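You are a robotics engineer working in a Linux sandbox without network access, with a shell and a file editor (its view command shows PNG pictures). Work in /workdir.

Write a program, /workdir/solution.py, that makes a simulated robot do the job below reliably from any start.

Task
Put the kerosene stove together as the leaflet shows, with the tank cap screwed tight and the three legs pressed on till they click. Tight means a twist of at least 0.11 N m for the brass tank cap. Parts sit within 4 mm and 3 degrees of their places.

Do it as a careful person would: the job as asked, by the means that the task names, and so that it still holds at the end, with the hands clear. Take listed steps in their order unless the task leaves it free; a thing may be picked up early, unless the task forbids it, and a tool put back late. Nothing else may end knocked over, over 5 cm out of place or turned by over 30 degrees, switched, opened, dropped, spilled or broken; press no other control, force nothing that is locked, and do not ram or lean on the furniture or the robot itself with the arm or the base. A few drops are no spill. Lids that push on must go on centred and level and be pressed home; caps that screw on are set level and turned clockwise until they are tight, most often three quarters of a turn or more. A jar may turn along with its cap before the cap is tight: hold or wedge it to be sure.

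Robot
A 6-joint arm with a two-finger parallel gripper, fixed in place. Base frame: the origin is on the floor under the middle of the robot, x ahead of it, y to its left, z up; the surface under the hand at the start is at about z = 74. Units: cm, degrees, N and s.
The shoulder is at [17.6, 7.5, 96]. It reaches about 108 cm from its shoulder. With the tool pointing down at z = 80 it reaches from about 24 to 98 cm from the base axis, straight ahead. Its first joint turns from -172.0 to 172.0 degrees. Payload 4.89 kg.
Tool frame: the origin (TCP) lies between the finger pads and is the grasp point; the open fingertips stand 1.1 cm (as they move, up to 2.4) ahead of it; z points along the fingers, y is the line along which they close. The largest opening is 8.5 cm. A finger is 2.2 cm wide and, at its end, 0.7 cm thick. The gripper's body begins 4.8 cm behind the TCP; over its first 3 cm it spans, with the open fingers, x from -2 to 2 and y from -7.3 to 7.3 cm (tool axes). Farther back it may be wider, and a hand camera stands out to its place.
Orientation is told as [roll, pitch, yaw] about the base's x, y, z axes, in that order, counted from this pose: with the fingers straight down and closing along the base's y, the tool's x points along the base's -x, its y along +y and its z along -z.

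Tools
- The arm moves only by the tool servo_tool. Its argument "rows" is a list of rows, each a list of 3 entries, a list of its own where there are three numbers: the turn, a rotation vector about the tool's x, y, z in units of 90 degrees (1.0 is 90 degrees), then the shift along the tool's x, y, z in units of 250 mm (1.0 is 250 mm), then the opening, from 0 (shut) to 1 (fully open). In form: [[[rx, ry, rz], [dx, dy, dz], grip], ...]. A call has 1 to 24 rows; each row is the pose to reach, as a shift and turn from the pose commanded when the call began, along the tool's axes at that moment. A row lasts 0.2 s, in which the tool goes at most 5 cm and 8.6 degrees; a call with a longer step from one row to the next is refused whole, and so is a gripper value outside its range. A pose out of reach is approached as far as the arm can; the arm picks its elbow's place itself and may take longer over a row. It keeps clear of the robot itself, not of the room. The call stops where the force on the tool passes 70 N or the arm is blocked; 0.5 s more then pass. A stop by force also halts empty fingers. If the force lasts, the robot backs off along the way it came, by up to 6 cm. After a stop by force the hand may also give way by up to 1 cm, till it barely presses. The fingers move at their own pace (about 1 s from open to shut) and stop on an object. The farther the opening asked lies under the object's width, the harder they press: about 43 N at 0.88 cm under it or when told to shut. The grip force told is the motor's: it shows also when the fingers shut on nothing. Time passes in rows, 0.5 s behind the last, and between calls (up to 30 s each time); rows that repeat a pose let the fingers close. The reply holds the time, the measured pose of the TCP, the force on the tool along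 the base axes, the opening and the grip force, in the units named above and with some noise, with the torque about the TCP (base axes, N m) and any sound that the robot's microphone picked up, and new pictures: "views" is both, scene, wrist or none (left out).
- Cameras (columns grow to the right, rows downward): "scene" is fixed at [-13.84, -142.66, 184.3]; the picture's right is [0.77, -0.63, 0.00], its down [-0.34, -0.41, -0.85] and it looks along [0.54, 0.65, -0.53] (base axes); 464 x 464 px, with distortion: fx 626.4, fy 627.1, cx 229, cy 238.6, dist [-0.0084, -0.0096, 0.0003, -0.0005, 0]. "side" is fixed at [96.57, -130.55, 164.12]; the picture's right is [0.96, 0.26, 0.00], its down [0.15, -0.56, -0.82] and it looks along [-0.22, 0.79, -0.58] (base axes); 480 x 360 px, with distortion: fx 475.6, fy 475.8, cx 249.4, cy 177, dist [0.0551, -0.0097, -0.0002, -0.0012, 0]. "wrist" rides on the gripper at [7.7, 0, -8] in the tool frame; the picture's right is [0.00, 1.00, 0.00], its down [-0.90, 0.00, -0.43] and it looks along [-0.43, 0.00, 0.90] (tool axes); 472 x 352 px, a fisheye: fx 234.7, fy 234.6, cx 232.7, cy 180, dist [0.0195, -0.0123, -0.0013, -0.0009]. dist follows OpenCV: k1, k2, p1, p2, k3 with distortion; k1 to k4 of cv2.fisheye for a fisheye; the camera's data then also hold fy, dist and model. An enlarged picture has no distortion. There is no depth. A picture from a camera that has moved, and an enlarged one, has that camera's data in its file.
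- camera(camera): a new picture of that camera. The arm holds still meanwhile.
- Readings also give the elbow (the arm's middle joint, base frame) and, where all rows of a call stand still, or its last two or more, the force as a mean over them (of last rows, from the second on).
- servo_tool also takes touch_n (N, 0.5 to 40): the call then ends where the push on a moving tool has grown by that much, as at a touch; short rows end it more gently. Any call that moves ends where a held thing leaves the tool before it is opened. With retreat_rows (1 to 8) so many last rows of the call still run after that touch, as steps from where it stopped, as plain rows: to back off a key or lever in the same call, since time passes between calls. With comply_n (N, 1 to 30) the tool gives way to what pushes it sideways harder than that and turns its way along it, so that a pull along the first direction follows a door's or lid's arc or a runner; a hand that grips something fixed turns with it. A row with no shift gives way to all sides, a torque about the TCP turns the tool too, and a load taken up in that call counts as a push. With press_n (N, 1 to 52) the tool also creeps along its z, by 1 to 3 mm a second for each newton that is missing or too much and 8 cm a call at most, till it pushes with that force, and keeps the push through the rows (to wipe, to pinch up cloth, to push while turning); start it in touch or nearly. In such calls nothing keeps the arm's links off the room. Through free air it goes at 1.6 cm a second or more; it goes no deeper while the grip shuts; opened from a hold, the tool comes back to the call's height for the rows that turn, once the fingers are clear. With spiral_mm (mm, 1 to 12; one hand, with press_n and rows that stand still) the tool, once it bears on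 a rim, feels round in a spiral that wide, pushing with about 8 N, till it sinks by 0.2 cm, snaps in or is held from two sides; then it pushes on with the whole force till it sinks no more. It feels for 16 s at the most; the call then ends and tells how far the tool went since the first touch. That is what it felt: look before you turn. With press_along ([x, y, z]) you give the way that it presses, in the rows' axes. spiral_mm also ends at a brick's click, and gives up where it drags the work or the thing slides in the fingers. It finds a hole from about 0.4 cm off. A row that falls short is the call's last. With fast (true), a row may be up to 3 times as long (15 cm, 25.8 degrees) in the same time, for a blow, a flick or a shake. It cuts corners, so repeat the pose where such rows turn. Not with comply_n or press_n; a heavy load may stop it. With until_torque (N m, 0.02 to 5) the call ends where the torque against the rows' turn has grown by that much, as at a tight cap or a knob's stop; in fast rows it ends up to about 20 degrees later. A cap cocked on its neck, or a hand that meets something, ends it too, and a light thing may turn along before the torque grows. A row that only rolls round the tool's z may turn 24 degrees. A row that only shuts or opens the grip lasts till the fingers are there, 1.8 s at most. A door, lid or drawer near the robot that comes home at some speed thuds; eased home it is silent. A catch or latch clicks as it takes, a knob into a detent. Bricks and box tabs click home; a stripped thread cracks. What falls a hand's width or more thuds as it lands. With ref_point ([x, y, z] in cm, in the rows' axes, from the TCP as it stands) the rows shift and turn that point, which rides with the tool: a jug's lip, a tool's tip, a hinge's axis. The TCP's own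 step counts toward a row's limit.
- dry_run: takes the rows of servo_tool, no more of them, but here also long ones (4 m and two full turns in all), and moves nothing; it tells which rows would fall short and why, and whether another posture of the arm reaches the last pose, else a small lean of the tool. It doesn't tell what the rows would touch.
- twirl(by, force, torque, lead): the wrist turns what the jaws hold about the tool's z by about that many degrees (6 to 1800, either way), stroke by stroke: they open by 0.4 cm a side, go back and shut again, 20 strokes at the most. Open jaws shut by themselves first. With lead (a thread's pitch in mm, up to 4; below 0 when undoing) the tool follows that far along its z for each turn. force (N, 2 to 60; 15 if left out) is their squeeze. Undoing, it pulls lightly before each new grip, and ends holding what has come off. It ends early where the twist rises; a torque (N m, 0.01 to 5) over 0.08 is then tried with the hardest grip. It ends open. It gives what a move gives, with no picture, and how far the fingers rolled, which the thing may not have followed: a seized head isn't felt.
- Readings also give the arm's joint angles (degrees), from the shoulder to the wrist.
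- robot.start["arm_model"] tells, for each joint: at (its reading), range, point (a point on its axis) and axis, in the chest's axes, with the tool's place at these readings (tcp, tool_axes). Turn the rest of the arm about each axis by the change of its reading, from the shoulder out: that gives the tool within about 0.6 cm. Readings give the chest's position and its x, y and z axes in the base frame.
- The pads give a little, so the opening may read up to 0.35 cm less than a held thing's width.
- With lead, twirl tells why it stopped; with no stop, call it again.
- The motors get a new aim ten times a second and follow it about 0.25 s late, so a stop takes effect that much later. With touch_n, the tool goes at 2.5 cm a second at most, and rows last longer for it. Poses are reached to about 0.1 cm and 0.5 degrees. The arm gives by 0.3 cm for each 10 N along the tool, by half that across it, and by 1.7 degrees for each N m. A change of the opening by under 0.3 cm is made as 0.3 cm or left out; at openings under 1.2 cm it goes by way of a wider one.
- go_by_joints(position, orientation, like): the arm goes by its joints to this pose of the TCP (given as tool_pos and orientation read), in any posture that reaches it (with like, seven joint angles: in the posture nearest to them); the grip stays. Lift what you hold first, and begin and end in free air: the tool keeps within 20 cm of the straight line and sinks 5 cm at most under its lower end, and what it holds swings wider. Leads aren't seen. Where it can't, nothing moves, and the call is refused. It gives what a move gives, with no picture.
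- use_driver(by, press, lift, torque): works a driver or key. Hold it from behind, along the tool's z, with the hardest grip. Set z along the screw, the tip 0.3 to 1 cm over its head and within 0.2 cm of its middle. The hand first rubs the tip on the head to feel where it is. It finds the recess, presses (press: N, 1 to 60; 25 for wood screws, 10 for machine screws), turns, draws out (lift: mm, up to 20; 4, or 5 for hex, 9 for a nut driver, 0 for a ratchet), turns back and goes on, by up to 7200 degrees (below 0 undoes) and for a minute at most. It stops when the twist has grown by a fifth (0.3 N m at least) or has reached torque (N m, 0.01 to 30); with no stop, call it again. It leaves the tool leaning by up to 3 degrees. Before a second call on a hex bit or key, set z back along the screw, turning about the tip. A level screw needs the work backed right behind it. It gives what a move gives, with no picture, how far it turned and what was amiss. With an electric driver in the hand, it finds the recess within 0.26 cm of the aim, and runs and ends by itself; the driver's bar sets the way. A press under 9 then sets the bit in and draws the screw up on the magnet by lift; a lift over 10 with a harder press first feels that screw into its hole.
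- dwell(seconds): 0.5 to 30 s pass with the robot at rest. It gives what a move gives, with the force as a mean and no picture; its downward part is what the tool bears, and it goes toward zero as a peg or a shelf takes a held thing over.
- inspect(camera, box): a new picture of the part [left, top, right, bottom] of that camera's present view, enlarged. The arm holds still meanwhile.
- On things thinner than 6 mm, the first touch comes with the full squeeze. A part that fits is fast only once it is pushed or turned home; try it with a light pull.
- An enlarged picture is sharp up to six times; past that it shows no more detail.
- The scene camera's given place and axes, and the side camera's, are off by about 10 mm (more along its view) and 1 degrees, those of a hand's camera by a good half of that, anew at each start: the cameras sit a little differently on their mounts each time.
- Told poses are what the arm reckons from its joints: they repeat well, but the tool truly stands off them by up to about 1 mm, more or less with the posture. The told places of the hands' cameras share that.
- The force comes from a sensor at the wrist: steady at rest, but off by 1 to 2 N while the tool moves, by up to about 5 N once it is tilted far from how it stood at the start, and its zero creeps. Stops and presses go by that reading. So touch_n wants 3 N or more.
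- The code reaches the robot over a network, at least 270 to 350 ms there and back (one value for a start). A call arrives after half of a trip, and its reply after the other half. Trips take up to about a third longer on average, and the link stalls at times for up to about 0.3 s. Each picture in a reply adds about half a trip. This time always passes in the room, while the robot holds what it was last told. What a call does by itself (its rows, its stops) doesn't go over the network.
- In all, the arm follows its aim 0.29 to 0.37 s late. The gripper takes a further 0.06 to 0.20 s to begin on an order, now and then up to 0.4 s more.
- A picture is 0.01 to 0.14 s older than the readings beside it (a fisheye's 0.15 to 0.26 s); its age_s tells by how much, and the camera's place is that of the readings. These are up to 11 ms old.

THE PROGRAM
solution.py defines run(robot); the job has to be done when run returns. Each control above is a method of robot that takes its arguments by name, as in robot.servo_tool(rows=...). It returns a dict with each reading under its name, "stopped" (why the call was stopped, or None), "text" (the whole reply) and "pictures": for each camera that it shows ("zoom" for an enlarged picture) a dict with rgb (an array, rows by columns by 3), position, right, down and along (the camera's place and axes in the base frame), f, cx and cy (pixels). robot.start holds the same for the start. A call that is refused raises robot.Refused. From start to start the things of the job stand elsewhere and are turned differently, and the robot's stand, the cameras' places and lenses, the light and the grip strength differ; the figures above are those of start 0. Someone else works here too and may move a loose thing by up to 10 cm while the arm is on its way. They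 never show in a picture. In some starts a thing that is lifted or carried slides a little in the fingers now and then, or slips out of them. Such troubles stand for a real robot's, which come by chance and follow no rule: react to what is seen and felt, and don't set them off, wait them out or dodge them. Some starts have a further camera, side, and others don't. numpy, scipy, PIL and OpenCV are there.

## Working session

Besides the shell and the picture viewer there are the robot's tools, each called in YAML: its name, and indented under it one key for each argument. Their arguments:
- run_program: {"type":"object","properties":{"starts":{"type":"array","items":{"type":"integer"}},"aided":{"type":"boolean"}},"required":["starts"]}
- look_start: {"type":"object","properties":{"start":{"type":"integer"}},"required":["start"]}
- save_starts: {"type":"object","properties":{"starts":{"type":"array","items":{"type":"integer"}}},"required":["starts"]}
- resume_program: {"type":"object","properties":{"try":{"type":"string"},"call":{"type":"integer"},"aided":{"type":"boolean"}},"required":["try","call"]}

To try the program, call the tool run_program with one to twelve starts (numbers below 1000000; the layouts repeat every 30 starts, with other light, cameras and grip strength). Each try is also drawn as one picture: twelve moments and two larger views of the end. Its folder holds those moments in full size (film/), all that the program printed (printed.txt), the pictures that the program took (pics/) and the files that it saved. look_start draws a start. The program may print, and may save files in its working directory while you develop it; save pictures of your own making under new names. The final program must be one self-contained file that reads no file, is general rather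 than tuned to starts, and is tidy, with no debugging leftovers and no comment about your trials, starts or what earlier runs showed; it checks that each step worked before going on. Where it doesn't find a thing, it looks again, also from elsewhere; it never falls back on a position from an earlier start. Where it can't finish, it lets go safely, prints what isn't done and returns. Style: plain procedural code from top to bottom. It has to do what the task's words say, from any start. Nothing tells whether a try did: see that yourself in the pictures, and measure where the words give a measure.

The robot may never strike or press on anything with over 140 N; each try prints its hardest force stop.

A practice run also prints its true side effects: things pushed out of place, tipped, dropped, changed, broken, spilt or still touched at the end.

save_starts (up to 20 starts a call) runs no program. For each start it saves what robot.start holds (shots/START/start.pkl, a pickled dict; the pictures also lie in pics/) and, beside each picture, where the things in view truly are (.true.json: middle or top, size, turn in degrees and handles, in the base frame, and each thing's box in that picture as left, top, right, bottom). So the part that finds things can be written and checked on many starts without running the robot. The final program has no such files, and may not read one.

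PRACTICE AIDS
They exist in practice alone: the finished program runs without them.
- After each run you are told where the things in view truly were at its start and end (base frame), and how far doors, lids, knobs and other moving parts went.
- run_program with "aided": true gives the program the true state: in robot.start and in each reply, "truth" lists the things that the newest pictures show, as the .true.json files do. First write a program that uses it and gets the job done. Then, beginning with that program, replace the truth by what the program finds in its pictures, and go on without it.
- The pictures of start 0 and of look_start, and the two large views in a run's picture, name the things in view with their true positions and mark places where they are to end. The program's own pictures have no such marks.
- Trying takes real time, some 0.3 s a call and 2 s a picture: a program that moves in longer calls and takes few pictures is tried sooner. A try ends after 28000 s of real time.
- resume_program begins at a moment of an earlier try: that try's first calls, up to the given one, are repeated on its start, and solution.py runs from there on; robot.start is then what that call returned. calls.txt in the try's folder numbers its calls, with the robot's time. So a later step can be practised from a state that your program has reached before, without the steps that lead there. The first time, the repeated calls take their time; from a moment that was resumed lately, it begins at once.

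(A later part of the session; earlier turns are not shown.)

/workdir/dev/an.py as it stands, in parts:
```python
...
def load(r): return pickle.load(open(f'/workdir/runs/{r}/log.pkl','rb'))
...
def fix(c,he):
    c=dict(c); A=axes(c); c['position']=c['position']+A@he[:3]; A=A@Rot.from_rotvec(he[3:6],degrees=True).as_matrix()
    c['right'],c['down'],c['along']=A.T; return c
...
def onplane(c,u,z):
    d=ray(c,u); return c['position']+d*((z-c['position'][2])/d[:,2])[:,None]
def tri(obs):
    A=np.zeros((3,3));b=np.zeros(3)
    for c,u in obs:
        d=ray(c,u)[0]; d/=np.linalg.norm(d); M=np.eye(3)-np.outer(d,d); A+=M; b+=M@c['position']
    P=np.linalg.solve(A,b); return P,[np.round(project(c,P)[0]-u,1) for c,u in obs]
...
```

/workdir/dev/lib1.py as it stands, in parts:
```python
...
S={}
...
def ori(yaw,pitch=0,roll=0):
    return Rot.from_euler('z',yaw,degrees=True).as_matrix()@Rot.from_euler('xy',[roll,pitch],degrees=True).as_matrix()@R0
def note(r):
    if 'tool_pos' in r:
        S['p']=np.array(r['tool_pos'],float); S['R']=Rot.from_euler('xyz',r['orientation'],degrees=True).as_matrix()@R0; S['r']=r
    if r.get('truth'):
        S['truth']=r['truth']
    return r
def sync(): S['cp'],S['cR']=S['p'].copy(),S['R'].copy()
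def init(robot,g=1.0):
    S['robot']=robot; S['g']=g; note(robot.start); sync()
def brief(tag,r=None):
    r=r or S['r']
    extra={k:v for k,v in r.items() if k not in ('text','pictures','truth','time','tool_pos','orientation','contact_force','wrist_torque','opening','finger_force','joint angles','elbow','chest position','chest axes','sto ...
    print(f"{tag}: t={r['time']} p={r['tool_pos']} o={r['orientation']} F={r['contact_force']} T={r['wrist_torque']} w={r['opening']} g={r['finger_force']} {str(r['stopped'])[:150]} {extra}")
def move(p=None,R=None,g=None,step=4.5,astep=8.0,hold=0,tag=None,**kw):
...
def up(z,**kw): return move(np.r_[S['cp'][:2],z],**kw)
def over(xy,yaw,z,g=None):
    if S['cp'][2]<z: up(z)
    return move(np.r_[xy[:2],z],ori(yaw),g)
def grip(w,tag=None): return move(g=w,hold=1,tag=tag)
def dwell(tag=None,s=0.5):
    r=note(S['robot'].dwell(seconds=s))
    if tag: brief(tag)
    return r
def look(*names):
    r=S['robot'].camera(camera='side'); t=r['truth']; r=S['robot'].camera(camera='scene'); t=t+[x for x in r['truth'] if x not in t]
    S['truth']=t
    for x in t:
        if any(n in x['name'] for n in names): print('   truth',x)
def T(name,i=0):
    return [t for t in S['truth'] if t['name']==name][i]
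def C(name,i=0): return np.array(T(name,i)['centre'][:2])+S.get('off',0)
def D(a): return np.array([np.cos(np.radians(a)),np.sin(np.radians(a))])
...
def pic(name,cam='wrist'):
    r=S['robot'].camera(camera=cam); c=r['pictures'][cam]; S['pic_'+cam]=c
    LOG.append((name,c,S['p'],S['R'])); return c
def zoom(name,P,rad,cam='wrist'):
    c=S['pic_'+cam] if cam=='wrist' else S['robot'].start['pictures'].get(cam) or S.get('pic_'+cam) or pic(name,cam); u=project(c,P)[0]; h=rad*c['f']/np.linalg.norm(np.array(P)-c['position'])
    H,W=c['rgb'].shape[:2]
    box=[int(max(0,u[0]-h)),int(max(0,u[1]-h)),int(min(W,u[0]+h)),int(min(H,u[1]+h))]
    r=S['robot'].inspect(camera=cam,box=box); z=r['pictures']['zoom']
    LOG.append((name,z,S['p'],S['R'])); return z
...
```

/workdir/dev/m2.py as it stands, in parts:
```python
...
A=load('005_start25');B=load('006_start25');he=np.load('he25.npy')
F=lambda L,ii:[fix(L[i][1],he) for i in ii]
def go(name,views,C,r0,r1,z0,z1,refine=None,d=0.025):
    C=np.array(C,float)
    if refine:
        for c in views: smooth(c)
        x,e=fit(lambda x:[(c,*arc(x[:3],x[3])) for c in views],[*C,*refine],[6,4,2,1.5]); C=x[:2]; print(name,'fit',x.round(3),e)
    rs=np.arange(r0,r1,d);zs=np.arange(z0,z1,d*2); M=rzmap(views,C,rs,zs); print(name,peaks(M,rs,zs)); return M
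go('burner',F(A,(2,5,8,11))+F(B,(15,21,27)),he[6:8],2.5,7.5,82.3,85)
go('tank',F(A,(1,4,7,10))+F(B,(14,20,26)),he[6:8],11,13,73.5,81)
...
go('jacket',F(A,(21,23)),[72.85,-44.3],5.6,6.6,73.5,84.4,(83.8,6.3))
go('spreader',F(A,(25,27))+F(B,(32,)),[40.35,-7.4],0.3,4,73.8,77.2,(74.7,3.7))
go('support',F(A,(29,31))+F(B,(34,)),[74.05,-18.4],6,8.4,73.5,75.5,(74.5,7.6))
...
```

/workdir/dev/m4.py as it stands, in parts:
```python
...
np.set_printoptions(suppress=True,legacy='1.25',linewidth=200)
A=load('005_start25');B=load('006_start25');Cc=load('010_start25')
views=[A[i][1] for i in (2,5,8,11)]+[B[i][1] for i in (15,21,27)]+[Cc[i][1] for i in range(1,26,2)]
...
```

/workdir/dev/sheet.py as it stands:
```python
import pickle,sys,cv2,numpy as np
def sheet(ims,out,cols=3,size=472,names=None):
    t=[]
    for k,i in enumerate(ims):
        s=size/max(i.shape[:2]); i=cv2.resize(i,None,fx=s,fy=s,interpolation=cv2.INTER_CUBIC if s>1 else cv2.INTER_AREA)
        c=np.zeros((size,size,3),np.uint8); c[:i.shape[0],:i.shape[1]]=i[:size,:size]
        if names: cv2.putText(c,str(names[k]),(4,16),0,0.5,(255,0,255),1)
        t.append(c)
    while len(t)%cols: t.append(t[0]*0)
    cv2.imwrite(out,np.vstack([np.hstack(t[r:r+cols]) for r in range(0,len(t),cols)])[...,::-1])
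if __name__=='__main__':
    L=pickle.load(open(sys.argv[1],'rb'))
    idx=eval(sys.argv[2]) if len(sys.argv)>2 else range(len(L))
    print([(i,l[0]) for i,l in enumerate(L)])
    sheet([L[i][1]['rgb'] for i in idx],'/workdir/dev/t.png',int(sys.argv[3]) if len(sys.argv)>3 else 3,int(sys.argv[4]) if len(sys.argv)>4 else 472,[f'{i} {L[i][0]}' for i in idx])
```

```bash
cd /workdir/dev; cat > m5.py <<'E'
exec(open('m2.py').read().split("go('burner'")[0].replace('he25','he25b'))
Cc=load('010_start25')
def U(xy): return (np.array(xy)%472).astype(float)
go('burner',F(A,(2,5,8,11))+F(B,(15,21,27))+F(Cc,range(1,26,2)),he[6:8],2.5,7.2,82.3,85)
go('tank',F(A,(1,4,7,10))+F(B,(14,20,26)),he[6:8],11,13,73.5,81)
go('narrow',F(A,(13,15)),[44.45,-25.1],2.8,3.9,73.5,81.2,(80.6,3.6))
go('wide',F(A,(17,19)),[47.55,-39.2],4.2,5.4,73.5,82.8,(82.2,5.1))
go('jacket',F(A,(21,23)),[72.85,-44.3],5.6,6.6,73.5,84.4,(83.8,6.3))
go('spreader',F(A,(25,27))+F(B,(32,)),[40.35,-7.4],0.3,4,73.8,77.2,(74.7,3.7))
go('ring',F(A,(33,35))+F(B,(36,)),[64.15,37.5],6,12.6,73.6,76.2,(74.3,12.2))
go('cap',F(A,(37,39))+F(B,(38,)),[45.25,45.2],1,1.7,73.6,76,(75.5,1.4),0.0125)
for nm,o in dict(neck=[(B[16],(1133,215)),(B[22],(1200,667)),(A[1],(688,105)),(A[10],(694,1527))],sp=[(B[17],(1695,228)),(B[23],(1712,713)),(A[5],(1373,808)),(A[10],(825,1587))],
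  sm=[(B[16],(994,425)),(A[11],(964,1517)),(A[8],(1007,1277)),(A[10],(608,1588))],sb=[(A[2],(1193,401)),(A[5],(953,748)),(A[10],(715,1774))]).items():
    P,e=tri([(fix(l[1],he),U(u)) for l,u in o]); d=P[:2]-he[6:8]; print(nm,P.round(2),np.hypot(*d).round(3),np.degrees(np.arctan2(d[1],d[0])).round(1),e)
    if nm=='neck': go('neck',F(A,(1,4,7,10))+F(B,(16,22,28)),P[:2],0.6,1.6,78.5,82,(81.5,.85),0.0125)
    if nm=='sp': go('stud',F(A,(1,4,7,10))+F(B,(17,23)),P[:2],0.15,0.7,78.5,81,(80.5,.3),0.0125)
P,e=tri([(fix(A[41][1],he),U((1189,1720))),(fix(A[43][1],he),U((1662,1647))),(fix(B[41][1],he),U((1216,1681)))]);print('tip',P,e)
go('leg',F(A,(41,43))+F(B,(41,)),P[:2],0.1,1.2,87,91,(88.7,.95),0.0125)
c=fix(A[35][1],he); H=onplane(c,[U((1777,1202)),U((1620,1064)),U((1579,1268))],74.25);print(H,np.linalg.norm(H-H.mean(0),axis=1),H.mean(0))
go('hole',F(A,(33,35))+F(B,(36,)),H[0,:2],0.3,0.9,73.6,74.8,(74.25,.55),0.0125)
P,e=tri([(fix(A[29][1],he),U((244,1182))),(fix(A[31][1],he),U((714,1177))),(fix(B[34][1],he),U((1663,1203)))]);print('cross',P,e)
go('support',F(A,(29,31))+F(B,(34,)),P[:2],6.5,8.5,73.5,75.5)
c=fix(A[31][1],he);print(np.linalg.norm(onplane(c,[U((727,1033)),U((859,1190)),U((702,1321)),U((570,1164))],P[2])-P,axis=1))
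c=fix(A[27][1],he);H=onplane(c,[U(u) for u in ((1656,626),(1712,640),(1742,689),(1728,745),(1679,775),(1623,761),(1594,712),(1607,656))],74.7);print(np.linalg.norm(H-H.mean(0),axis=1))
E
python3 m5.py
```

```text
burner [(2.97, 84.2, 7.56), (6.8, 84.2, 7.26), (6.6, 84.2, 6.58), (3.9, 84.2, 5.75), (3.2, 83.7, 5.75), (3.72, 83.45, 5.49), (4.55, 84.2, 5.12), (6.42, 83.4, 5.1), (4.67, 83.85, 4.63), (4.7, 83.45, 4.54), (3.57, 84.7, 3.79), (3.9, 82.4, 3.43), (3.35, 82.5, 3.17), (4.17, 82.6, 3.13)]
tank [(12.48, 78.55, 4.95), (12.13, 78.95, 4.01), (11.88, 80.15, 2.99), (11.58, 80.8, 2.77), (12.85, 76.95, 2.7), (11.55, 80.3, 2.69), (12.68, 75.2, 2.58), (12.58, 75.0, 2.58), (11.33, 80.9, 2.55), (12.38, 79.95, 2.54), (11.2, 80.1, 2.53), (11.38, 79.85, 2.53), (12.68, 76.65, 2.49), (11.1, 80.5, 2.47)]
narrow fit [ 44.448 -25.107  80.631   3.591] 0.23994613771167064
narrow [(3.6, 80.6, 6.15), (3.27, 80.65, 5.71), (3.65, 80.25, 5.21), (3.3, 74.0, 4.7), (3.37, 79.95, 4.69), (3.27, 80.1, 4.65), (3.17, 80.8, 4.64), (3.2, 81.2, 4.62), (3.25, 74.55, 4.62), (3.45, 79.55, 4.61), (3.35, 73.55, 4.58), (3.8, 79.3, 4.53), (2.87, 77.9, 4.53), (3.5, 81.2, 4.48)]
wide fit [ 47.553 -39.171  81.975   5.153] 0.22934717640672628
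wide [(4.78, 82.25, 8.31), (4.98, 81.4, 7.01), (5.1, 80.75, 6.34), (4.68, 82.75, 6.33), (5.28, 79.95, 5.99), (5.35, 79.6, 5.9), (5.08, 82.25, 4.54), (5.35, 78.95, 4.38), (5.4, 78.7, 4.33), (4.85, 73.85, 4.28), (4.6, 75.4, 4.25), (4.9, 73.6, 4.22), (4.65, 75.05, 4.21), (4.45, 76.4, 4.17)]
jacket fit [ 72.81  -44.323  83.829   6.289] 0.30987652572168733
jacket [(6.3, 83.8, 6.63), (5.98, 83.85, 5.88), (6.43, 83.35, 5.24), (6.13, 84.4, 5.19), (5.85, 84.35, 4.81), (6.15, 83.25, 3.98), (6.3, 82.7, 3.78), (6.05, 73.8, 3.7), (5.88, 74.65, 3.58), (6.43, 74.9, 1.91), (6.53, 75.45, 1.84), (5.7, 82.7, 1.84), (6.38, 75.8, 1.83), (6.4, 76.15, 1.8)]
spreader fit [40.298 -7.396 74.797  3.652] 0.5604817582025887
spreader [(3.65, 74.8, 5.03), (0.6, 76.05, 4.69), (0.63, 74.75, 3.49), (3.78, 73.95, 3.45), (3.58, 75.45, 3.41), (3.5, 75.9, 3.38), (0.63, 75.4, 3.33), (3.45, 76.4, 3.18), (3.38, 76.9, 3.18), (3.4, 76.65, 3.15), (3.33, 77.2, 3.14), (0.73, 74.1, 3.03), (0.68, 77.2, 2.88), (0.73, 73.8, 2.85)]
ring fit [64.1   37.569 74.216 12.261] 0.24144895200267424
ring [(6.78, 75.7, 5.88), (12.28, 74.2, 5.84), (7.03, 75.7, 5.13), (6.5, 74.15, 4.16), (6.53, 73.8, 4.09), (7.33, 73.65, 4.04), (6.65, 76.2, 4.04), (6.13, 75.0, 3.92), (6.73, 74.0, 3.87), (7.15, 74.3, 3.87), (7.38, 74.55, 3.84), (6.3, 74.6, 3.8), (7.63, 73.6, 3.75), (6.0, 76.05, 3.42)]
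cap fit [45.222 45.247 75.493  1.424] 0.5674330671231047
cap [(1.42, 75.48, 5.19), (1.46, 73.95, 3.47), (1.55, 74.68, 2.76), (1.45, 74.53, 2.62), (1.2, 75.13, 1.93), (1.04, 74.15, 1.88), (1.21, 73.83, 1.77), (1.11, 75.68, 1.74), (1.01, 75.03, 1.73), (1.01, 75.73, 1.68), (1.01, 73.68, 1.56)]
neck [54.82  3.3  81.53] 10.398 -170.1 [array([-2.8, -0.2]), array([-0.1, -0.9]), array([1.1, 0.7]), array([-0.5, -0.1])]
neck fit [54.795  3.298 81.619  0.814] 0.3900202477781101
neck [(0.81, 81.63, 7.11), (0.94, 81.6, 5.28), (1.07, 81.3, 4.41), (1.05, 81.05, 4.32), (1.04, 79.0, 3.43), (0.6, 80.4, 3.13), (1.05, 79.98, 3.02), (1.05, 79.63, 2.97), (1.05, 79.83, 2.97), (1.41, 80.25, 2.8), (1.19, 79.48, 2.79), (1.56, 79.73, 2.73), (1.57, 79.58, 2.73), (1.49, 79.6, 2.72)]
sp [59.65 14.49 80.6 ] 10.848 120.0 [array([ 0.8, -1. ]), array([ 0.7, -0.7]), array([-0.5,  1.5]), array([-0.9, -0.2])]
stud fit [59.644 14.477 80.612  0.282] 0.20927208896181243
stud [(0.29, 80.6, 8.39), (0.39, 78.98, 4.33), (0.63, 79.55, 3.12), (0.63, 80.98, 2.51)]
sm [59.69 -4.23 80.51] 10.759 -120.0 [array([ 2.1, -0.7]), array([1. , 0.4]), array([-0.6,  0.4]), array([-0.7, -0.2])]
sb [75.88  5.12 80.4 ] 10.81 0.2 [array([-0.6,  0.8]), array([ 0.6, -0.8]), array([0.5, 0. ])]
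tip [43.25771969 25.98553143 89.7287544 ] [array([-0.8, -0.5]), array([-1.1,  0.5]), array([-3.2,  1.1])]
leg fit [43.221 26.011 88.595  0.951] 0.21742807910151937
leg [(0.21, 89.95, 6.11), (0.2, 89.78, 5.73), (0.4, 89.58, 5.29), (0.95, 88.58, 5.23), (0.39, 89.83, 5.11), (0.4, 89.33, 5.1), (0.21, 88.35, 5.08), (0.96, 88.43, 5.01), (0.4, 88.98, 4.87), (0.41, 88.83, 4.8), (0.2, 90.2, 4.77), (0.21, 87.93, 4.63), (0.41, 88.08, 4.61), (0.21, 89.25, 4.56)]
[[57.346129   46.07065929 74.25      ]
 [60.05493615 27.50815569 74.25      ]
 [74.76152198 39.08667283 74.25      ]] [10.84028795 10.81371467 10.81630063] [64.05419571 37.5551626  74.25      ]
hole fit [57.396 46.035 74.336  0.568] 0.17032235099209606
hole [(0.56, 74.35, 5.89), (0.48, 74.18, 4.85), (0.3, 74.6, 4.5), (0.3, 74.33, 4.41), (0.3, 74.08, 4.18), (0.4, 74.8, 4.07), (0.45, 74.7, 4.06), (0.34, 73.6, 3.36), (0.88, 73.6, 2.37)]
cross [ 73.89896287 -18.42127477  77.05789042] [array([0.3, 3.1]), array([ 1.3, -1.8]), array([ 0.4, -2.3])]
support [(7.95, 74.6, 4.81), (6.93, 74.3, 4.42), (8.15, 74.35, 4.35), (7.28, 74.1, 4.03), (6.68, 75.2, 3.85), (6.8, 74.85, 3.85), (7.45, 73.65, 3.66), (7.1, 73.85, 3.59), (8.35, 73.5, 3.27), (8.2, 74.85, 3.03), (7.75, 73.5, 2.49)]
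[9.26404908 9.36355682 9.53280716 9.50425562]
[2.13433986 2.12314257 2.12997602 2.12362891 2.13448826 2.12948668
 2.11080123 2.12976444]
```

```bash
cd /workdir; cat > dev/e7.py <<'E'
def cap(robot):
    tank=C('stove tank'); neck=tank+10.4*D(190)
    c=C('brass tank cap')
    over(c,0,102,5); up(80); up(76.7,tag='at cap'); grip(0,'grip'); up(82,tag='lift')
    over(neck,100,102); up(85)
    up(82,step=0.2,touch_n=4,tag='touch'); 
    move(hold=3,press_n=6,spiral_mm=3,tag='spiral'); look('cap','tank')
    r=move(R=ori(0),astep=15,press_n=4,until_torque=0.2,tag=f'turn');look('cap','tank')
    move(R=ori(-80),astep=15,press_n=4,until_torque=0.2,tag=f'turn');look('cap','tank')
    for k in range(6):
        r=note(robot.twirl(by=300,force=30,torque=0.2,lead=2)); brief('twirl'); sync();look('cap','tank')
        if r['stopped'] or r['fingers rolled']<290: print(r['text']); break
    S['g']=r['opening']/8.5
    up(100); look('cap','tank')
def put(xy,yaw,z,name,g):
    over(xy,yaw,108); up(z+1.6); 
    up(z-0.6,step=0.2,touch_n=3,tag=f'put {name} expect {z}'); look(name); grip(g,'open'); up(108); look(name,'tank')
def main(robot):
    init(robot); S['off']=np.array([0.05,0.1])
    cap(robot)
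    tank=C('stove tank')
    # narrow, by the wall
    for name,r,h,depth,g in (('narrow flame sleeve',3.44,6.6,1.8,2.5),('flame spreader',0,2.2,1.2,3.5),('wide flame sleeve',4.94,8.2,1.3,1.6),('heat jacket',6.14,9.8,1.4,1.6)):
        look(); c=C(name); tank=C('stove tank'); z=74+h-depth+2.43
        over(c+[0,r],0,104,g+0.5); up(z+3); up(z,step=0.5,touch_n=6,tag='at '+name); grip(0,'grip'); look(name); up(z+5,tag='lift'); dwell('held'); look(name)
        pic(name); zoom(name,np.r_[c,74+h+5],r+3)
        put(tank+[0,r],0,z+(9.4 if r else 9.4+6.6-0.5),name,g)
    pic('done'); zoom('done',np.r_[tank,88],14,'scene')
E
cat dev/lib1.py dev/e7.py > solution.py
```

```text
(no output)
```

run_program:
  starts: [25]
  aided: true

```text
start 25: the program ran to its end; ended at 229 s after 126 calls; force stops 0; side effects: none; picture: runs/011_start25/film.png
truly, at the start (base frame, cm): stove tank middle [65.0, 5.0, 79.1], turned -90.0 degrees; narrow flame sleeve middle [44.4, -25.2, 77.3], turned 79.0 degrees; wide flame sleeve middle [47.5, -39.3, 78.1], turned -171.0 degrees; heat jacket middle [72.8, -44.4, 78.9], turned -8.0 degrees; flame spreader middle [40.3, -7.5, 75.1], turned 104.0 degrees; stove top ring middle [64.1, 37.4, 74.8], turned -82.0 degrees; pan support middle [74.0, -18.5, 75.6], turned -45.0 degrees; brass tank cap middle [45.2, 45.1, 74.7], turned 108.0 degrees; stove leg middle [43.2, 25.9, 82.6], turned -100.0 degrees; stove leg middle [42.2, 20.2, 82.6], turned -100.0 degrees; stove leg middle [41.2, 14.5, 82.6], turned -100.0 degrees; peg board middle [42.2, 20.2, 75.4], turned -100.0 degrees; stove leaflet middle [95.0, 0.7, 87.3], turned -90.0 degrees
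truly, at the end (base frame, cm): stove tank middle [65.0, 4.7, 79.1], turned -92.0 degrees; narrow flame sleeve middle [65.0, 4.8, 86.7], turned 80.0 degrees; wide flame sleeve middle [65.0, 4.9, 87.5], turned -171.0 degrees; heat jacket middle [65.0, 4.9, 88.3], turned -8.0 degrees; flame spreader middle [65.0, 4.8, 90.5], turned 104.0 degrees; stove top ring middle [64.1, 37.4, 74.8], turned -82.0 degrees; pan support middle [74.0, -18.5, 75.6], turned -45.0 degrees; brass tank cap middle [54.7, 3.2, 81.2], turned -149.0 degrees; stove leg middle [43.2, 25.9, 82.6], turned -100.0 degrees; stove leg middle [42.2, 20.2, 82.6], turned -100.0 degrees; stove leg middle [41.2, 14.5, 82.6], turned -100.0 degrees; stove leaflet middle [95.0, 0.7, 87.3], turned -90.0 degrees; peg board middle [42.2, 20.2, 75.4], turned -100.0 degrees
03] w=1.6 g=0.1 None {'mean force': [-0.35, -0.64, 0.82]}
   truth {'name': 'stove tank', 'centre': [65.0, 4.7, 79.1], 'size': [25.0, 25.0, 10.2], 'yaw': -92.0, 'tilt': 0, 'foot_top_z': [74.0, 84.2]}
   truth {'name': 'wide flame sleeve', 'centre': [65.0, 4.9, 87.5], 'size': [10.2, 10.2, 8.2], 'yaw': -171.0, 'tilt': 0, 'foot_top_z': [83.4, 91.6]}
   truth {'name': 'brass tank cap', 'centre': [54.7, 3.2, 81.2], 'size': [2.9, 2.9, 1.5], 'yaw': -149.0, 'tilt': 0, 'foot_top_z': [80.4, 81.9]}
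at heat jacket: t=206.3 p=[72.84, -38.15, 84.77] o=[-0.1, 0.0, 0.1] F=[-0.5, -0.4, 0.7] T=[0.07, -0.07, 0.01] w=2.08 g=0.1 None {}
grip: t=208.2 p=[72.85, -38.15, 84.8] o=[0.0, 0.0, 0.1] F=[-0.7, -0.3, 1.0] T=[0.14, 0.02, 0.01] w=0.29 g=39.2 None {'mean force': [-0.76, -0.4, 0.61]}
   truth {'name': 'heat jacket', 'centre': [72.9, -44.2, 78.9], 'size': [12.6, 12.6, 9.8], 'yaw': -8.0, 'tilt': 0, 'foot_top_z': [74.0, 83.8]}
lift: t=210.4 p=[72.88, -38.14, 89.85] o=[0.1, 0.0, 0.1] F=[-0.7, -0.1, -1.6] T=[0.11, -0.1, -0.01] w=0.29 g=39.2 None {}
held: t=211.7 p=[72.88, -38.15, 89.83] o=[0.1, 0.0, 0.1] F=[-0.2, -0.3, -1.3] T=[0.14, -0.03, 0.0] w=0.29 g=38.7 None {'mean force': [-0.4, -0.26, -1.54]}
   truth {'name': 'heat jacket', 'centre': [72.9, -44.2, 83.9], 'size': [12.6, 12.6, 9.8], 'yaw': -8.0, 'tilt': 0, 'foot_top_z': [78.9, 88.8]}
put heat jacket expect 94.23: t=223.1 p=[65.06, 10.94, 94.22] o=[0.0, 0.1, 0.1] F=[-0.4, -0.7, -0.7] T=[0.09, -0.02, 0.02] w=0.29 g=39.1 stopped in row 10: the force on the tool changed by as much as was asked; the commanded pose now lies on the row's line, as far along as the tool got {'stopped in row 10': "the force on the tool changed by as much as was asked; the commanded pose now lies on the row's line, as far along as the tool got"}
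   truth {'name': 'heat jacket', 'centre': [65.0, 4.9, 88.3], 'size': [12.6, 12.6, 9.8], 'yaw': -8.0, 'tilt': 0, 'foot_top_z': [83.4, 93.2]}
open: t=225.5 p=[65.06, 10.94, 94.2] o=[0.0, 0.0, 0.1] F=[-0.5, -0.3, 0.9] T=[0.05, -0.08, 0.01] w=1.6 g=0.0 None {'mean force': [-0.35, -0.31, 0.6]}
   truth {'name': 'stove tank', 'centre': [65.0, 4.7, 79.1], 'size': [25.0, 25.0, 10.2], 'yaw': -92.0, 'tilt': 0, 'foot_top_z': [74.0, 84.2]}
   truth {'name': 'heat jacket', 'centre': [65.0, 4.9, 88.3], 'size': [12.6, 12.6, 9.8], 'yaw': -8.0, 'tilt': 0, 'foot_top_z': [83.4, 93.2]}
   truth {'name': 'brass tank cap', 'centre': [54.7, 3.2, 81.2], 'size': [2.9, 2.9, 1.5], 'yaw': -149.0, 'tilt': 0, 'foot_top_z': [80.4, 81.9]}
```

```bash
cd /workdir; R=$(ls -d runs/* | tail -1); echo $R; sed -e 's/the force on the tool changed.*//' $R/printed.txt | cut -c1-330; python3 dev/sheet.py $R/log.pkl "range(10)" 4
```

```text
runs/011_start25
at cap: t=7.5 p=[45.27, 45.23, 76.71] o=[0.0, 0.1, 0.0] F=[-0.6, -0.1, 0.3] T=[0.03, -0.08, 0.03] w=5.06 g=0.0 None {}
grip: t=9.4 p=[45.25, 45.23, 76.7] o=[0.0, 0.0, 0.0] F=[-0.5, -0.4, 0.9] T=[0.03, -0.05, 0.02] w=2.88 g=43.6 None {'mean force': [-0.5, -0.45, 0.7]}
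lift: t=10.7 p=[45.22, 45.23, 82.04] o=[0.1, 0.0, 0.0] F=[-0.7, -0.2, -0.4] T=[0.03, -0.07, 0.0] w=2.88 g=43.9 None {}
touch: t=20.6 p=[54.75, 3.33, 83.51] o=[-0.1, -0.1, 100.2] F=[-0.1, -0.8, 1.0] T=[0.13, 0.0, 0.03] w=2.88 g=43.8 stopped in row 10: 
spiral: t=38.1 p=[54.98, 3.19, 83.39] o=[-0.1, -0.2, 100.9] F=[2.2, 3.9, 4.3] T=[-0.02, 0.05, -0.03] w=2.88 g=43.9 None {'mean force': [-1.29, -0.07, 5.95], 'the tool went since the first touch': [0.22, -0.15, -0.1]}
   truth {'name': 'stove tank', 'centre': [65.2, 4.9, 79.1], 'size': [25.0, 25.0, 10.2], 'yaw': -90.0, 'tilt': 0, 'foot_top_z': [74.0, 84.2]}
   truth {'name': 'brass tank cap', 'centre': [55.0, 3.1, 81.6], 'size': [2.9, 2.9, 1.5], 'yaw': -153.0, 'tilt': 0, 'foot_top_z': [80.8, 82.3]}
turn: t=41.3 p=[54.92, 3.08, 83.34] o=[-0.1, -0.3, -1.2] F=[2.4, -0.3, 3.2] T=[0.05, 0.0, 0.03] w=2.88 g=44.2 None {}
   truth {'name': 'stove tank', 'centre': [65.1, 4.9, 79.1], 'size': [25.0, 25.0, 10.2], 'yaw': -90.0, 'tilt': 0, 'foot_top_z': [74.0, 84.2]}
   truth {'name': 'brass tank cap', 'centre': [54.9, 3.1, 81.5], 'size': [2.9, 2.9, 1.5], 'yaw': 105.0, 'tilt': 0, 'foot_top_z': [80.8, 82.3]}
turn: t=44.2 p=[54.88, 3.01, 83.31] o=[-0.2, -0.1, -80.0] F=[0.3, -2.1, 5.4] T=[-0.15, -0.04, 0.02] w=2.88 g=43.8 None {}
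   truth {'name': 'stove tank', 'centre': [65.1, 4.9, 79.1], 'size': [25.0, 25.0, 10.2], 'yaw': -90.0, 'tilt': 0, 'foot_top_z': [74.0, 84.2]}
   truth {'name': 'brass tank cap', 'centre': [54.8, 3.1, 81.5], 'size': [2.9, 2.9, 1.5], 'yaw': 26.0, 'tilt': 0, 'foot_top_z': [80.7, 82.2]}
twirl: t=74.2 p=[54.85, 3.09, 83.19] o=[0.0, 0.6, -19.9] F=[-0.5, -0.1, 0.4] T=[0.02, -0.07, 0.0] w=4.22 g=0.2 None {'mean force': [-0.5, -0.12, 0.31], 'fingers rolled': 300.0, 'strokes': 3}
   truth {'name': 'stove tank', 'centre': [65.1, 4.9, 79.1], 'size': [25.0, 25.0, 10.2], 'yaw': -90.0, 'tilt': 0, 'foot_top_z': [74.0, 84.2]}
   truth {'name': 'brass tank cap', 'centre': [54.8, 3.1, 81.3], 'size': [2.9, 2.9, 1.5], 'yaw': 86.0, 'tilt': 0, 'foot_top_z': [80.6, 82.1]}
twirl: t=103.9 p=[54.85, 3.11, 83.13] o=[0.1, 0.7, -27.7] F=[-0.4, -0.3, 0.4] T=[0.06, -0.06, 0.0] w=4.29 g=0.0 the twist at the wrist rose to the torque asked for {'mean force': [-0.51, -0.27, 0.36], 'fingers rolled': 228.0, 'strokes': 4}
   truth {'name': 'stove tank', 'centre': [65.0, 4.7, 79.1], 'size': [25.0, 25.0, 10.2], 'yaw': -92.0, 'tilt': 0, 'foot_top_z': [74.0, 84.2]}
   truth {'name': 'brass tank cap', 'centre': [54.7, 3.2, 81.2], 'size': [2.9, 2.9, 1.5], 'yaw': -149.0, 'tilt': 0, 'foot_top_z': [80.4, 81.9]}
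time: 103.9
tool_pos: [54.85, 3.11, 83.13]
orientation: [0.1, 0.7, -27.7]
contact_force: [-0.4, -0.3, 0.4]
mean force: [-0.51, -0.27, 0.36]
wrist_torque: [0.06, -0.06, 0.0]
opening: 4.29
finger_force: 0.0
joint angles: [-12.4, 15.7, 0.0, 123.1, 138.1, 89.7, 15.3]
elbow: [17.41, -1.81, 136.93]
chest position: [-0.0, 0.01, 95.99]
chest axes: [[1.0, 0.0, 0.0], [0.0, 1.0, 0.0], [0.0, 0.0, 1.0]]
fingers rolled: 228.0
strokes: 4
stopped: the twist at the wrist rose to the torque asked for
   truth {'name': 'stove tank', 'centre': [65.0, 4.7, 79.1], 'size': [25.0, 25.0, 10.2], 'yaw': -92.0, 'tilt': 0, 'foot_top_z': [74.0, 84.2]}
   truth {'name': 'brass tank cap', 'centre': [54.7, 3.2, 81.2], 'size': [2.9, 2.9, 1.5], 'yaw': -149.0, 'tilt': 0, 'foot_top_z': [80.4, 81.9]}
at narrow flame sleeve: t=115.4 p=[44.45, -21.67, 81.21] o=[-0.1, 0.0, 0.1] F=[-0.8, -0.7, 0.6] T=[0.1, -0.12, 0.03] w=3.01 g=0.0 None {}
grip: t=117.4 p=[44.45, -21.66, 81.22] o=[-0.1, 0.0, 0.1] F=[-0.7, -0.4, 0.5] T=[0.11, -0.1, 0.03] w=0.45 g=40.5 None {'mean force': [-0.89, -0.48, 0.52]}
   truth {'name': 'narrow flame sleeve', 'centre': [44.5, -25.0, 77.3], 'size': [7.2, 7.2, 6.6], 'yaw': 80.0, 'tilt': 0, 'foot_top_z': [74.0, 80.6]}
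lift: t=119.6 p=[44.4, -21.59, 86.23] o=[-0.1, 0.1, 0.1] F=[-0.6, -0.6, -0.5] T=[0.11, -0.08, 0.0] w=0.45 g=41.0 None {}
held: t=120.9 p=[44.42, -21.61, 86.21] o=[-0.1, 0.0, 0.1] F=[-0.8, -0.6, -0.1] T=[0.12, -0.12, 0.0] w=0.45 g=40.7 None {'mean force': [-0.8, -0.63, -0.55]}
   truth {'name': 'narrow flame sleeve', 'centre': [44.4, -24.9, 82.3], 'size': [7.2, 7.2, 6.6], 'yaw': 80.0, 'tilt': 0, 'foot_top_z': [79.0, 85.6]}
put narrow flame sleeve expect 90.63000000000001: t=133.4 p=[65.07, 8.2, 90.66] o=[-0.1, 0.0, 0.1] F=[-0.2, -0.7, 0.6] T=[0.05, -0.08, 0.03] w=0.45 g=40.4 stopped in row 10: 
   truth {'name': 'narrow flame sleeve', 'centre': [65.1, 4.9, 86.7], 'size': [7.2, 7.2, 6.6], 'yaw': 80.0, 'tilt': 0, 'foot_top_z': [83.4, 90.0]}
open: t=135.8 p=[65.07, 8.21, 90.66] o=[-0.1, 0.1, 0.1] F=[-0.4, -0.4, 0.6] T=[0.04, -0.06, 0.03] w=2.5 g=0.0 None {'mean force': [-0.6, -0.37, 0.54]}
   truth {'name': 'stove tank', 'centre': [65.0, 4.7, 79.1], 'size': [25.0, 25.0, 10.2], 'yaw': -92.0, 'tilt': 0, 'foot_top_z': [74.0, 84.2]}
   truth {'name': 'narrow flame sleeve', 'centre': [65.1, 4.9, 86.7], 'size': [7.2, 7.2, 6.6], 'yaw': 80.0, 'tilt': 0, 'foot_top_z': [83.4, 90.0]}
   truth {'name': 'brass tank cap', 'centre': [54.7, 3.2, 81.2], 'size': [2.9, 2.9, 1.5], 'yaw': -149.0, 'tilt': 0, 'foot_top_z': [80.4, 81.9]}
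at flame spreader: t=145.7 p=[40.38, -7.32, 77.4] o=[-0.1, 0.0, 0.1] F=[-1.0, 0.1, 0.9] T=[-0.01, -0.14, 0.01] w=4.0 g=0.0 None {}
grip: t=147.6 p=[40.37, -7.31, 77.41] o=[-0.2, 0.0, 0.1] F=[-0.7, -0.4, 0.7] T=[0.03, -0.1, 0.0] w=1.34 g=43.5 None {'mean force': [-0.8, -0.28, 0.77]}
   truth {'name': 'flame spreader', 'centre': [40.2, -7.3, 75.1], 'size': [7.4, 7.4, 2.2], 'yaw': 104.0, 'tilt': 0, 'foot_top_z': [74.0, 76.2]}
lift: t=149.8 p=[40.34, -7.3, 82.45] o=[-0.1, 0.1, 0.1] F=[-0.3, -0.4, -0.6] T=[0.04, -0.04, -0.01] w=1.34 g=43.6 None {}
held: t=151.1 p=[40.35, -7.31, 82.42] o=[-0.1, 0.0, 0.1] F=[-0.2, -0.4, -0.5] T=[0.07, -0.02, 0.0] w=1.34 g=43.6 None {'mean force': [-0.3, -0.41, -0.49]}
   truth {'name': 'flame spreader', 'centre': [40.2, -7.3, 80.1], 'size': [7.4, 7.4, 2.2], 'yaw': 104.0, 'tilt': 0, 'foot_top_z': [79.0, 81.2]}
put flame spreader expect 92.93: t=161.9 p=[65.07, 4.77, 92.83] o=[-0.1, 0.0, 0.1] F=[-0.3, -0.3, 0.5] T=[0.04, -0.07, 0.01] w=1.34 g=43.3 stopped in row 11: 
   truth {'name': 'flame spreader', 'centre': [65.0, 4.8, 90.5], 'size': [7.4, 7.4, 2.2], 'yaw': 104.0, 'tilt': 0, 'foot_top_z': [89.4, 91.6]}
open: t=164.4 p=[65.07, 4.77, 92.84] o=[-0.1, 0.0, 0.1] F=[-0.8, -0.5, 0.5] T=[0.07, -0.12, 0.02] w=3.52 g=0.1 None {'mean force': [-0.69, -0.36, 0.66]}
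   truth {'name': 'stove tank', 'centre': [65.0, 4.7, 79.1], 'size': [25.0, 25.0, 10.2], 'yaw': -92.0, 'tilt': 0, 'foot_top_z': [74.0, 84.2]}
   truth {'name': 'flame spreader', 'centre': [65.0, 4.8, 90.5], 'size': [7.4, 7.4, 2.2], 'yaw': 104.0, 'tilt': 0, 'foot_top_z': [89.4, 91.6]}
   truth {'name': 'brass tank cap', 'centre': [54.7, 3.2, 81.2], 'size': [2.9, 2.9, 1.5], 'yaw': -149.0, 'tilt': 0, 'foot_top_z': [80.4, 81.9]}
at wide flame sleeve: t=174.9 p=[47.56, -34.28, 83.32] o=[-0.1, 0.0, 0.1] F=[-0.3, -0.2, 0.9] T=[0.02, -0.04, 0.02] w=2.11 g=0.1 None {}
grip: t=176.8 p=[47.56, -34.28, 83.33] o=[-0.1, 0.0, 0.1] F=[-0.6, -0.2, 1.0] T=[0.06, -0.03, 0.02] w=0.35 g=39.8 None {'mean force': [-0.49, -0.31, 0.75]}
   truth {'name': 'wide flame sleeve', 'centre': [47.6, -39.1, 78.1], 'size': [10.2, 10.2, 8.2], 'yaw': -171.0, 'tilt': 0, 'foot_top_z': [74.0, 82.2]}
lift: t=178.9 p=[47.52, -34.21, 88.33] o=[-0.1, 0.0, 0.1] F=[-1.0, 0.0, -0.8] T=[0.04, -0.14, 0.0] w=0.35 g=40.0 None {}
held: t=180.2 p=[47.52, -34.22, 88.31] o=[-0.1, 0.0, 0.1] F=[-0.9, 0.0, -0.9] T=[0.05, -0.13, 0.0] w=0.35 g=39.5 None {'mean force': [-0.88, -0.01, -0.88]}
   truth {'name': 'wide flame sleeve', 'centre': [47.5, -39.1, 83.1], 'size': [10.2, 10.2, 8.2], 'yaw': -171.0, 'tilt': 0, 'foot_top_z': [79.0, 87.2]}
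put wide flame sleeve expect 92.73000000000002: t=193.2 p=[65.04, 9.72, 92.73] o=[0.0, 0.0, 0.1] F=[-0.1, -0.8, 0.9] T=[0.13, 0.0, 0.02] w=0.35 g=39.5 stopped in row 10: 
   truth {'name': 'wide flame sleeve', 'centre': [65.0, 4.9, 87.5], 'size': [10.2, 10.2, 8.2], 'yaw': -171.0, 'tilt': 0, 'foot_top_z': [83.4, 91.6]}
open: t=195.8 p=[65.04, 9.72, 92.73] o=[-0.1, 0.0, 0.1] F=[-0.5, -0.5, 0.7] T=[0.08, -0.07, 0.03] w=1.6 g=0.1 None {'mean force': [-0.35, -0.64, 0.82]}
   truth {'name': 'stove tank', 'centre': [65.0, 4.7, 79.1], 'size': [25.0, 25.0, 10.2], 'yaw': -92.0, 'tilt': 0, 'foot_top_z': [74.0, 84.2]}
   truth {'name': 'wide flame sleeve', 'centre': [65.0, 4.9, 87.5], 'size': [10.2, 10.2, 8.2], 'yaw': -171.0, 'tilt': 0, 'foot_top_z': [83.4, 91.6]}
   truth {'name': 'brass tank cap', 'centre': [54.7, 3.2, 81.2], 'size': [2.9, 2.9, 1.5], 'yaw': -149.0, 'tilt': 0, 'foot_top_z': [80.4, 81.9]}
at heat jacket: t=206.3 p=[72.84, -38.15, 84.77] o=[-0.1, 0.0, 0.1] F=[-0.5, -0.4, 0.7] T=[0.07, -0.07, 0.01] w=2.08 g=0.1 None {}
grip: t=208.2 p=[72.85, -38.15, 84.8] o=[0.0, 0.0, 0.1] F=[-0.7, -0.3, 1.0] T=[0.14, 0.02, 0.01] w=0.29 g=39.2 None {'mean force': [-0.76, -0.4, 0.61]}
   truth {'name': 'heat jacket', 'centre': [72.9, -44.2, 78.9], 'size': [12.6, 12.6, 9.8], 'yaw': -8.0, 'tilt': 0, 'foot_top_z': [74.0, 83.8]}
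lift: t=210.4 p=[72.88, -38.14, 89.85] o=[0.1, 0.0, 0.1] F=[-0.7, -0.1, -1.6] T=[0.11, -0.1, -0.01] w=0.29 g=39.2 None {}
held: t=211.7 p=[72.88, -38.15, 89.83] o=[0.1, 0.0, 0.1] F=[-0.2, -0.3, -1.3] T=[0.14, -0.03, 0.0] w=0.29 g=38.7 None {'mean force': [-0.4, -0.26, -1.54]}
   truth {'name': 'heat jacket', 'centre': [72.9, -44.2, 83.9], 'size': [12.6, 12.6, 9.8], 'yaw': -8.0, 'tilt': 0, 'foot_top_z': [78.9, 88.8]}
put heat jacket expect 94.23: t=223.1 p=[65.06, 10.94, 94.22] o=[0.0, 0.1, 0.1] F=[-0.4, -0.7, -0.7] T=[0.09, -0.02, 0.02] w=0.29 g=39.1 stopped in row 10: 
   truth {'name': 'heat jacket', 'centre': [65.0, 4.9, 88.3], 'size': [12.6, 12.6, 9.8], 'yaw': -8.0, 'tilt': 0, 'foot_top_z': [83.4, 93.2]}
open: t=225.5 p=[65.06, 10.94, 94.2] o=[0.0, 0.0, 0.1] F=[-0.5, -0.3, 0.9] T=[0.05, -0.08, 0.01] w=1.6 g=0.0 None {'mean force': [-0.35, -0.31, 0.6]}
   truth {'name': 'stove tank', 'centre': [65.0, 4.7, 79.1], 'size': [25.0, 25.0, 10.2], 'yaw': -92.0, 'tilt': 0, 'foot_top_z': [74.0, 84.2]}
   truth {'name': 'heat jacket', 'centre': [65.0, 4.9, 88.3], 'size': [12.6, 12.6, 9.8], 'yaw': -8.0, 'tilt': 0, 'foot_top_z': [83.4, 93.2]}
   truth {'name': 'brass tank cap', 'centre': [54.7, 3.2, 81.2], 'size': [2.9, 2.9, 1.5], 'yaw': -149.0, 'tilt': 0, 'foot_top_z': [80.4, 81.9]}
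[(0, 'narrow flame sleeve'), (1, 'narrow flame sleeve'), (2, 'flame spreader'), (3, 'flame spreader'), (4, 'wide flame sleeve'), (5, 'wide flame sleeve'), (6, 'heat jacket'), (7, 'heat jacket'), (8, 'done'), (9, 'done')]
```

View /workdir/dev/t.png

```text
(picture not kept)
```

```bash
cd /workdir; tail -4 runs/011_start25/calls.txt; cat > dev/e8.py <<'E'
def main(robot):
    init(robot,1.6/8.5); S['off']=np.array([0.05,0.1])
    look('leg'); legs=[C('stove leg',i) for i in range(3)]
    tank=C('stove tank'); ty=T('stove tank')['yaw']+90
    for i,(a,zg) in enumerate(((0,86.6),(120,88.6),(240,85.8))):
        c=legs[i]; 
        over(c,80-90,104,4); up(94); up(zg,step=0.5,touch_n=6,tag='at leg'); grip(0,'grip'); pic('leg'); zoom('leg',np.r_[c,84],6)
        up(zg+2.5,step=0.3,tag='lift'); dwell('held'); look('leg','peg'); up(110)
        yaw={0:0,120:-60,240:60}[a]; s=tank+10.8*D(a+ty)
        over(s,yaw,110); up(zg+3.6+2.4); pic('leg'); zoom('leg',np.r_[s,81],3); look('leg')
        up(zg+3.6-0.5,step=0.2,touch_n=4,tag=f'touch expect {zg+3.6}');look('leg')
        if S['p'][2]>zg+3.6+1.2:
            move(hold=3,press_n=6,spiral_mm=3,tag='spiral'); look('leg')
        for f in (10,20,30,45):
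            r=move(hold=4,press_n=f,tag=f'press{f}')
            if 'click' in r['text']: print(r['text']); break
        look('leg','tank')
        grip(4,'open'); up(110); look('leg','tank')
    pic('done','scene');zoom('done',np.r_[tank,88],14,'scene')
E
cat dev/lib1.py dev/e8.py > solution.py
```

```text
123 227.5 s camera
124 227.9 s camera
125 228.3 s camera
126 228.8 s inspect
```

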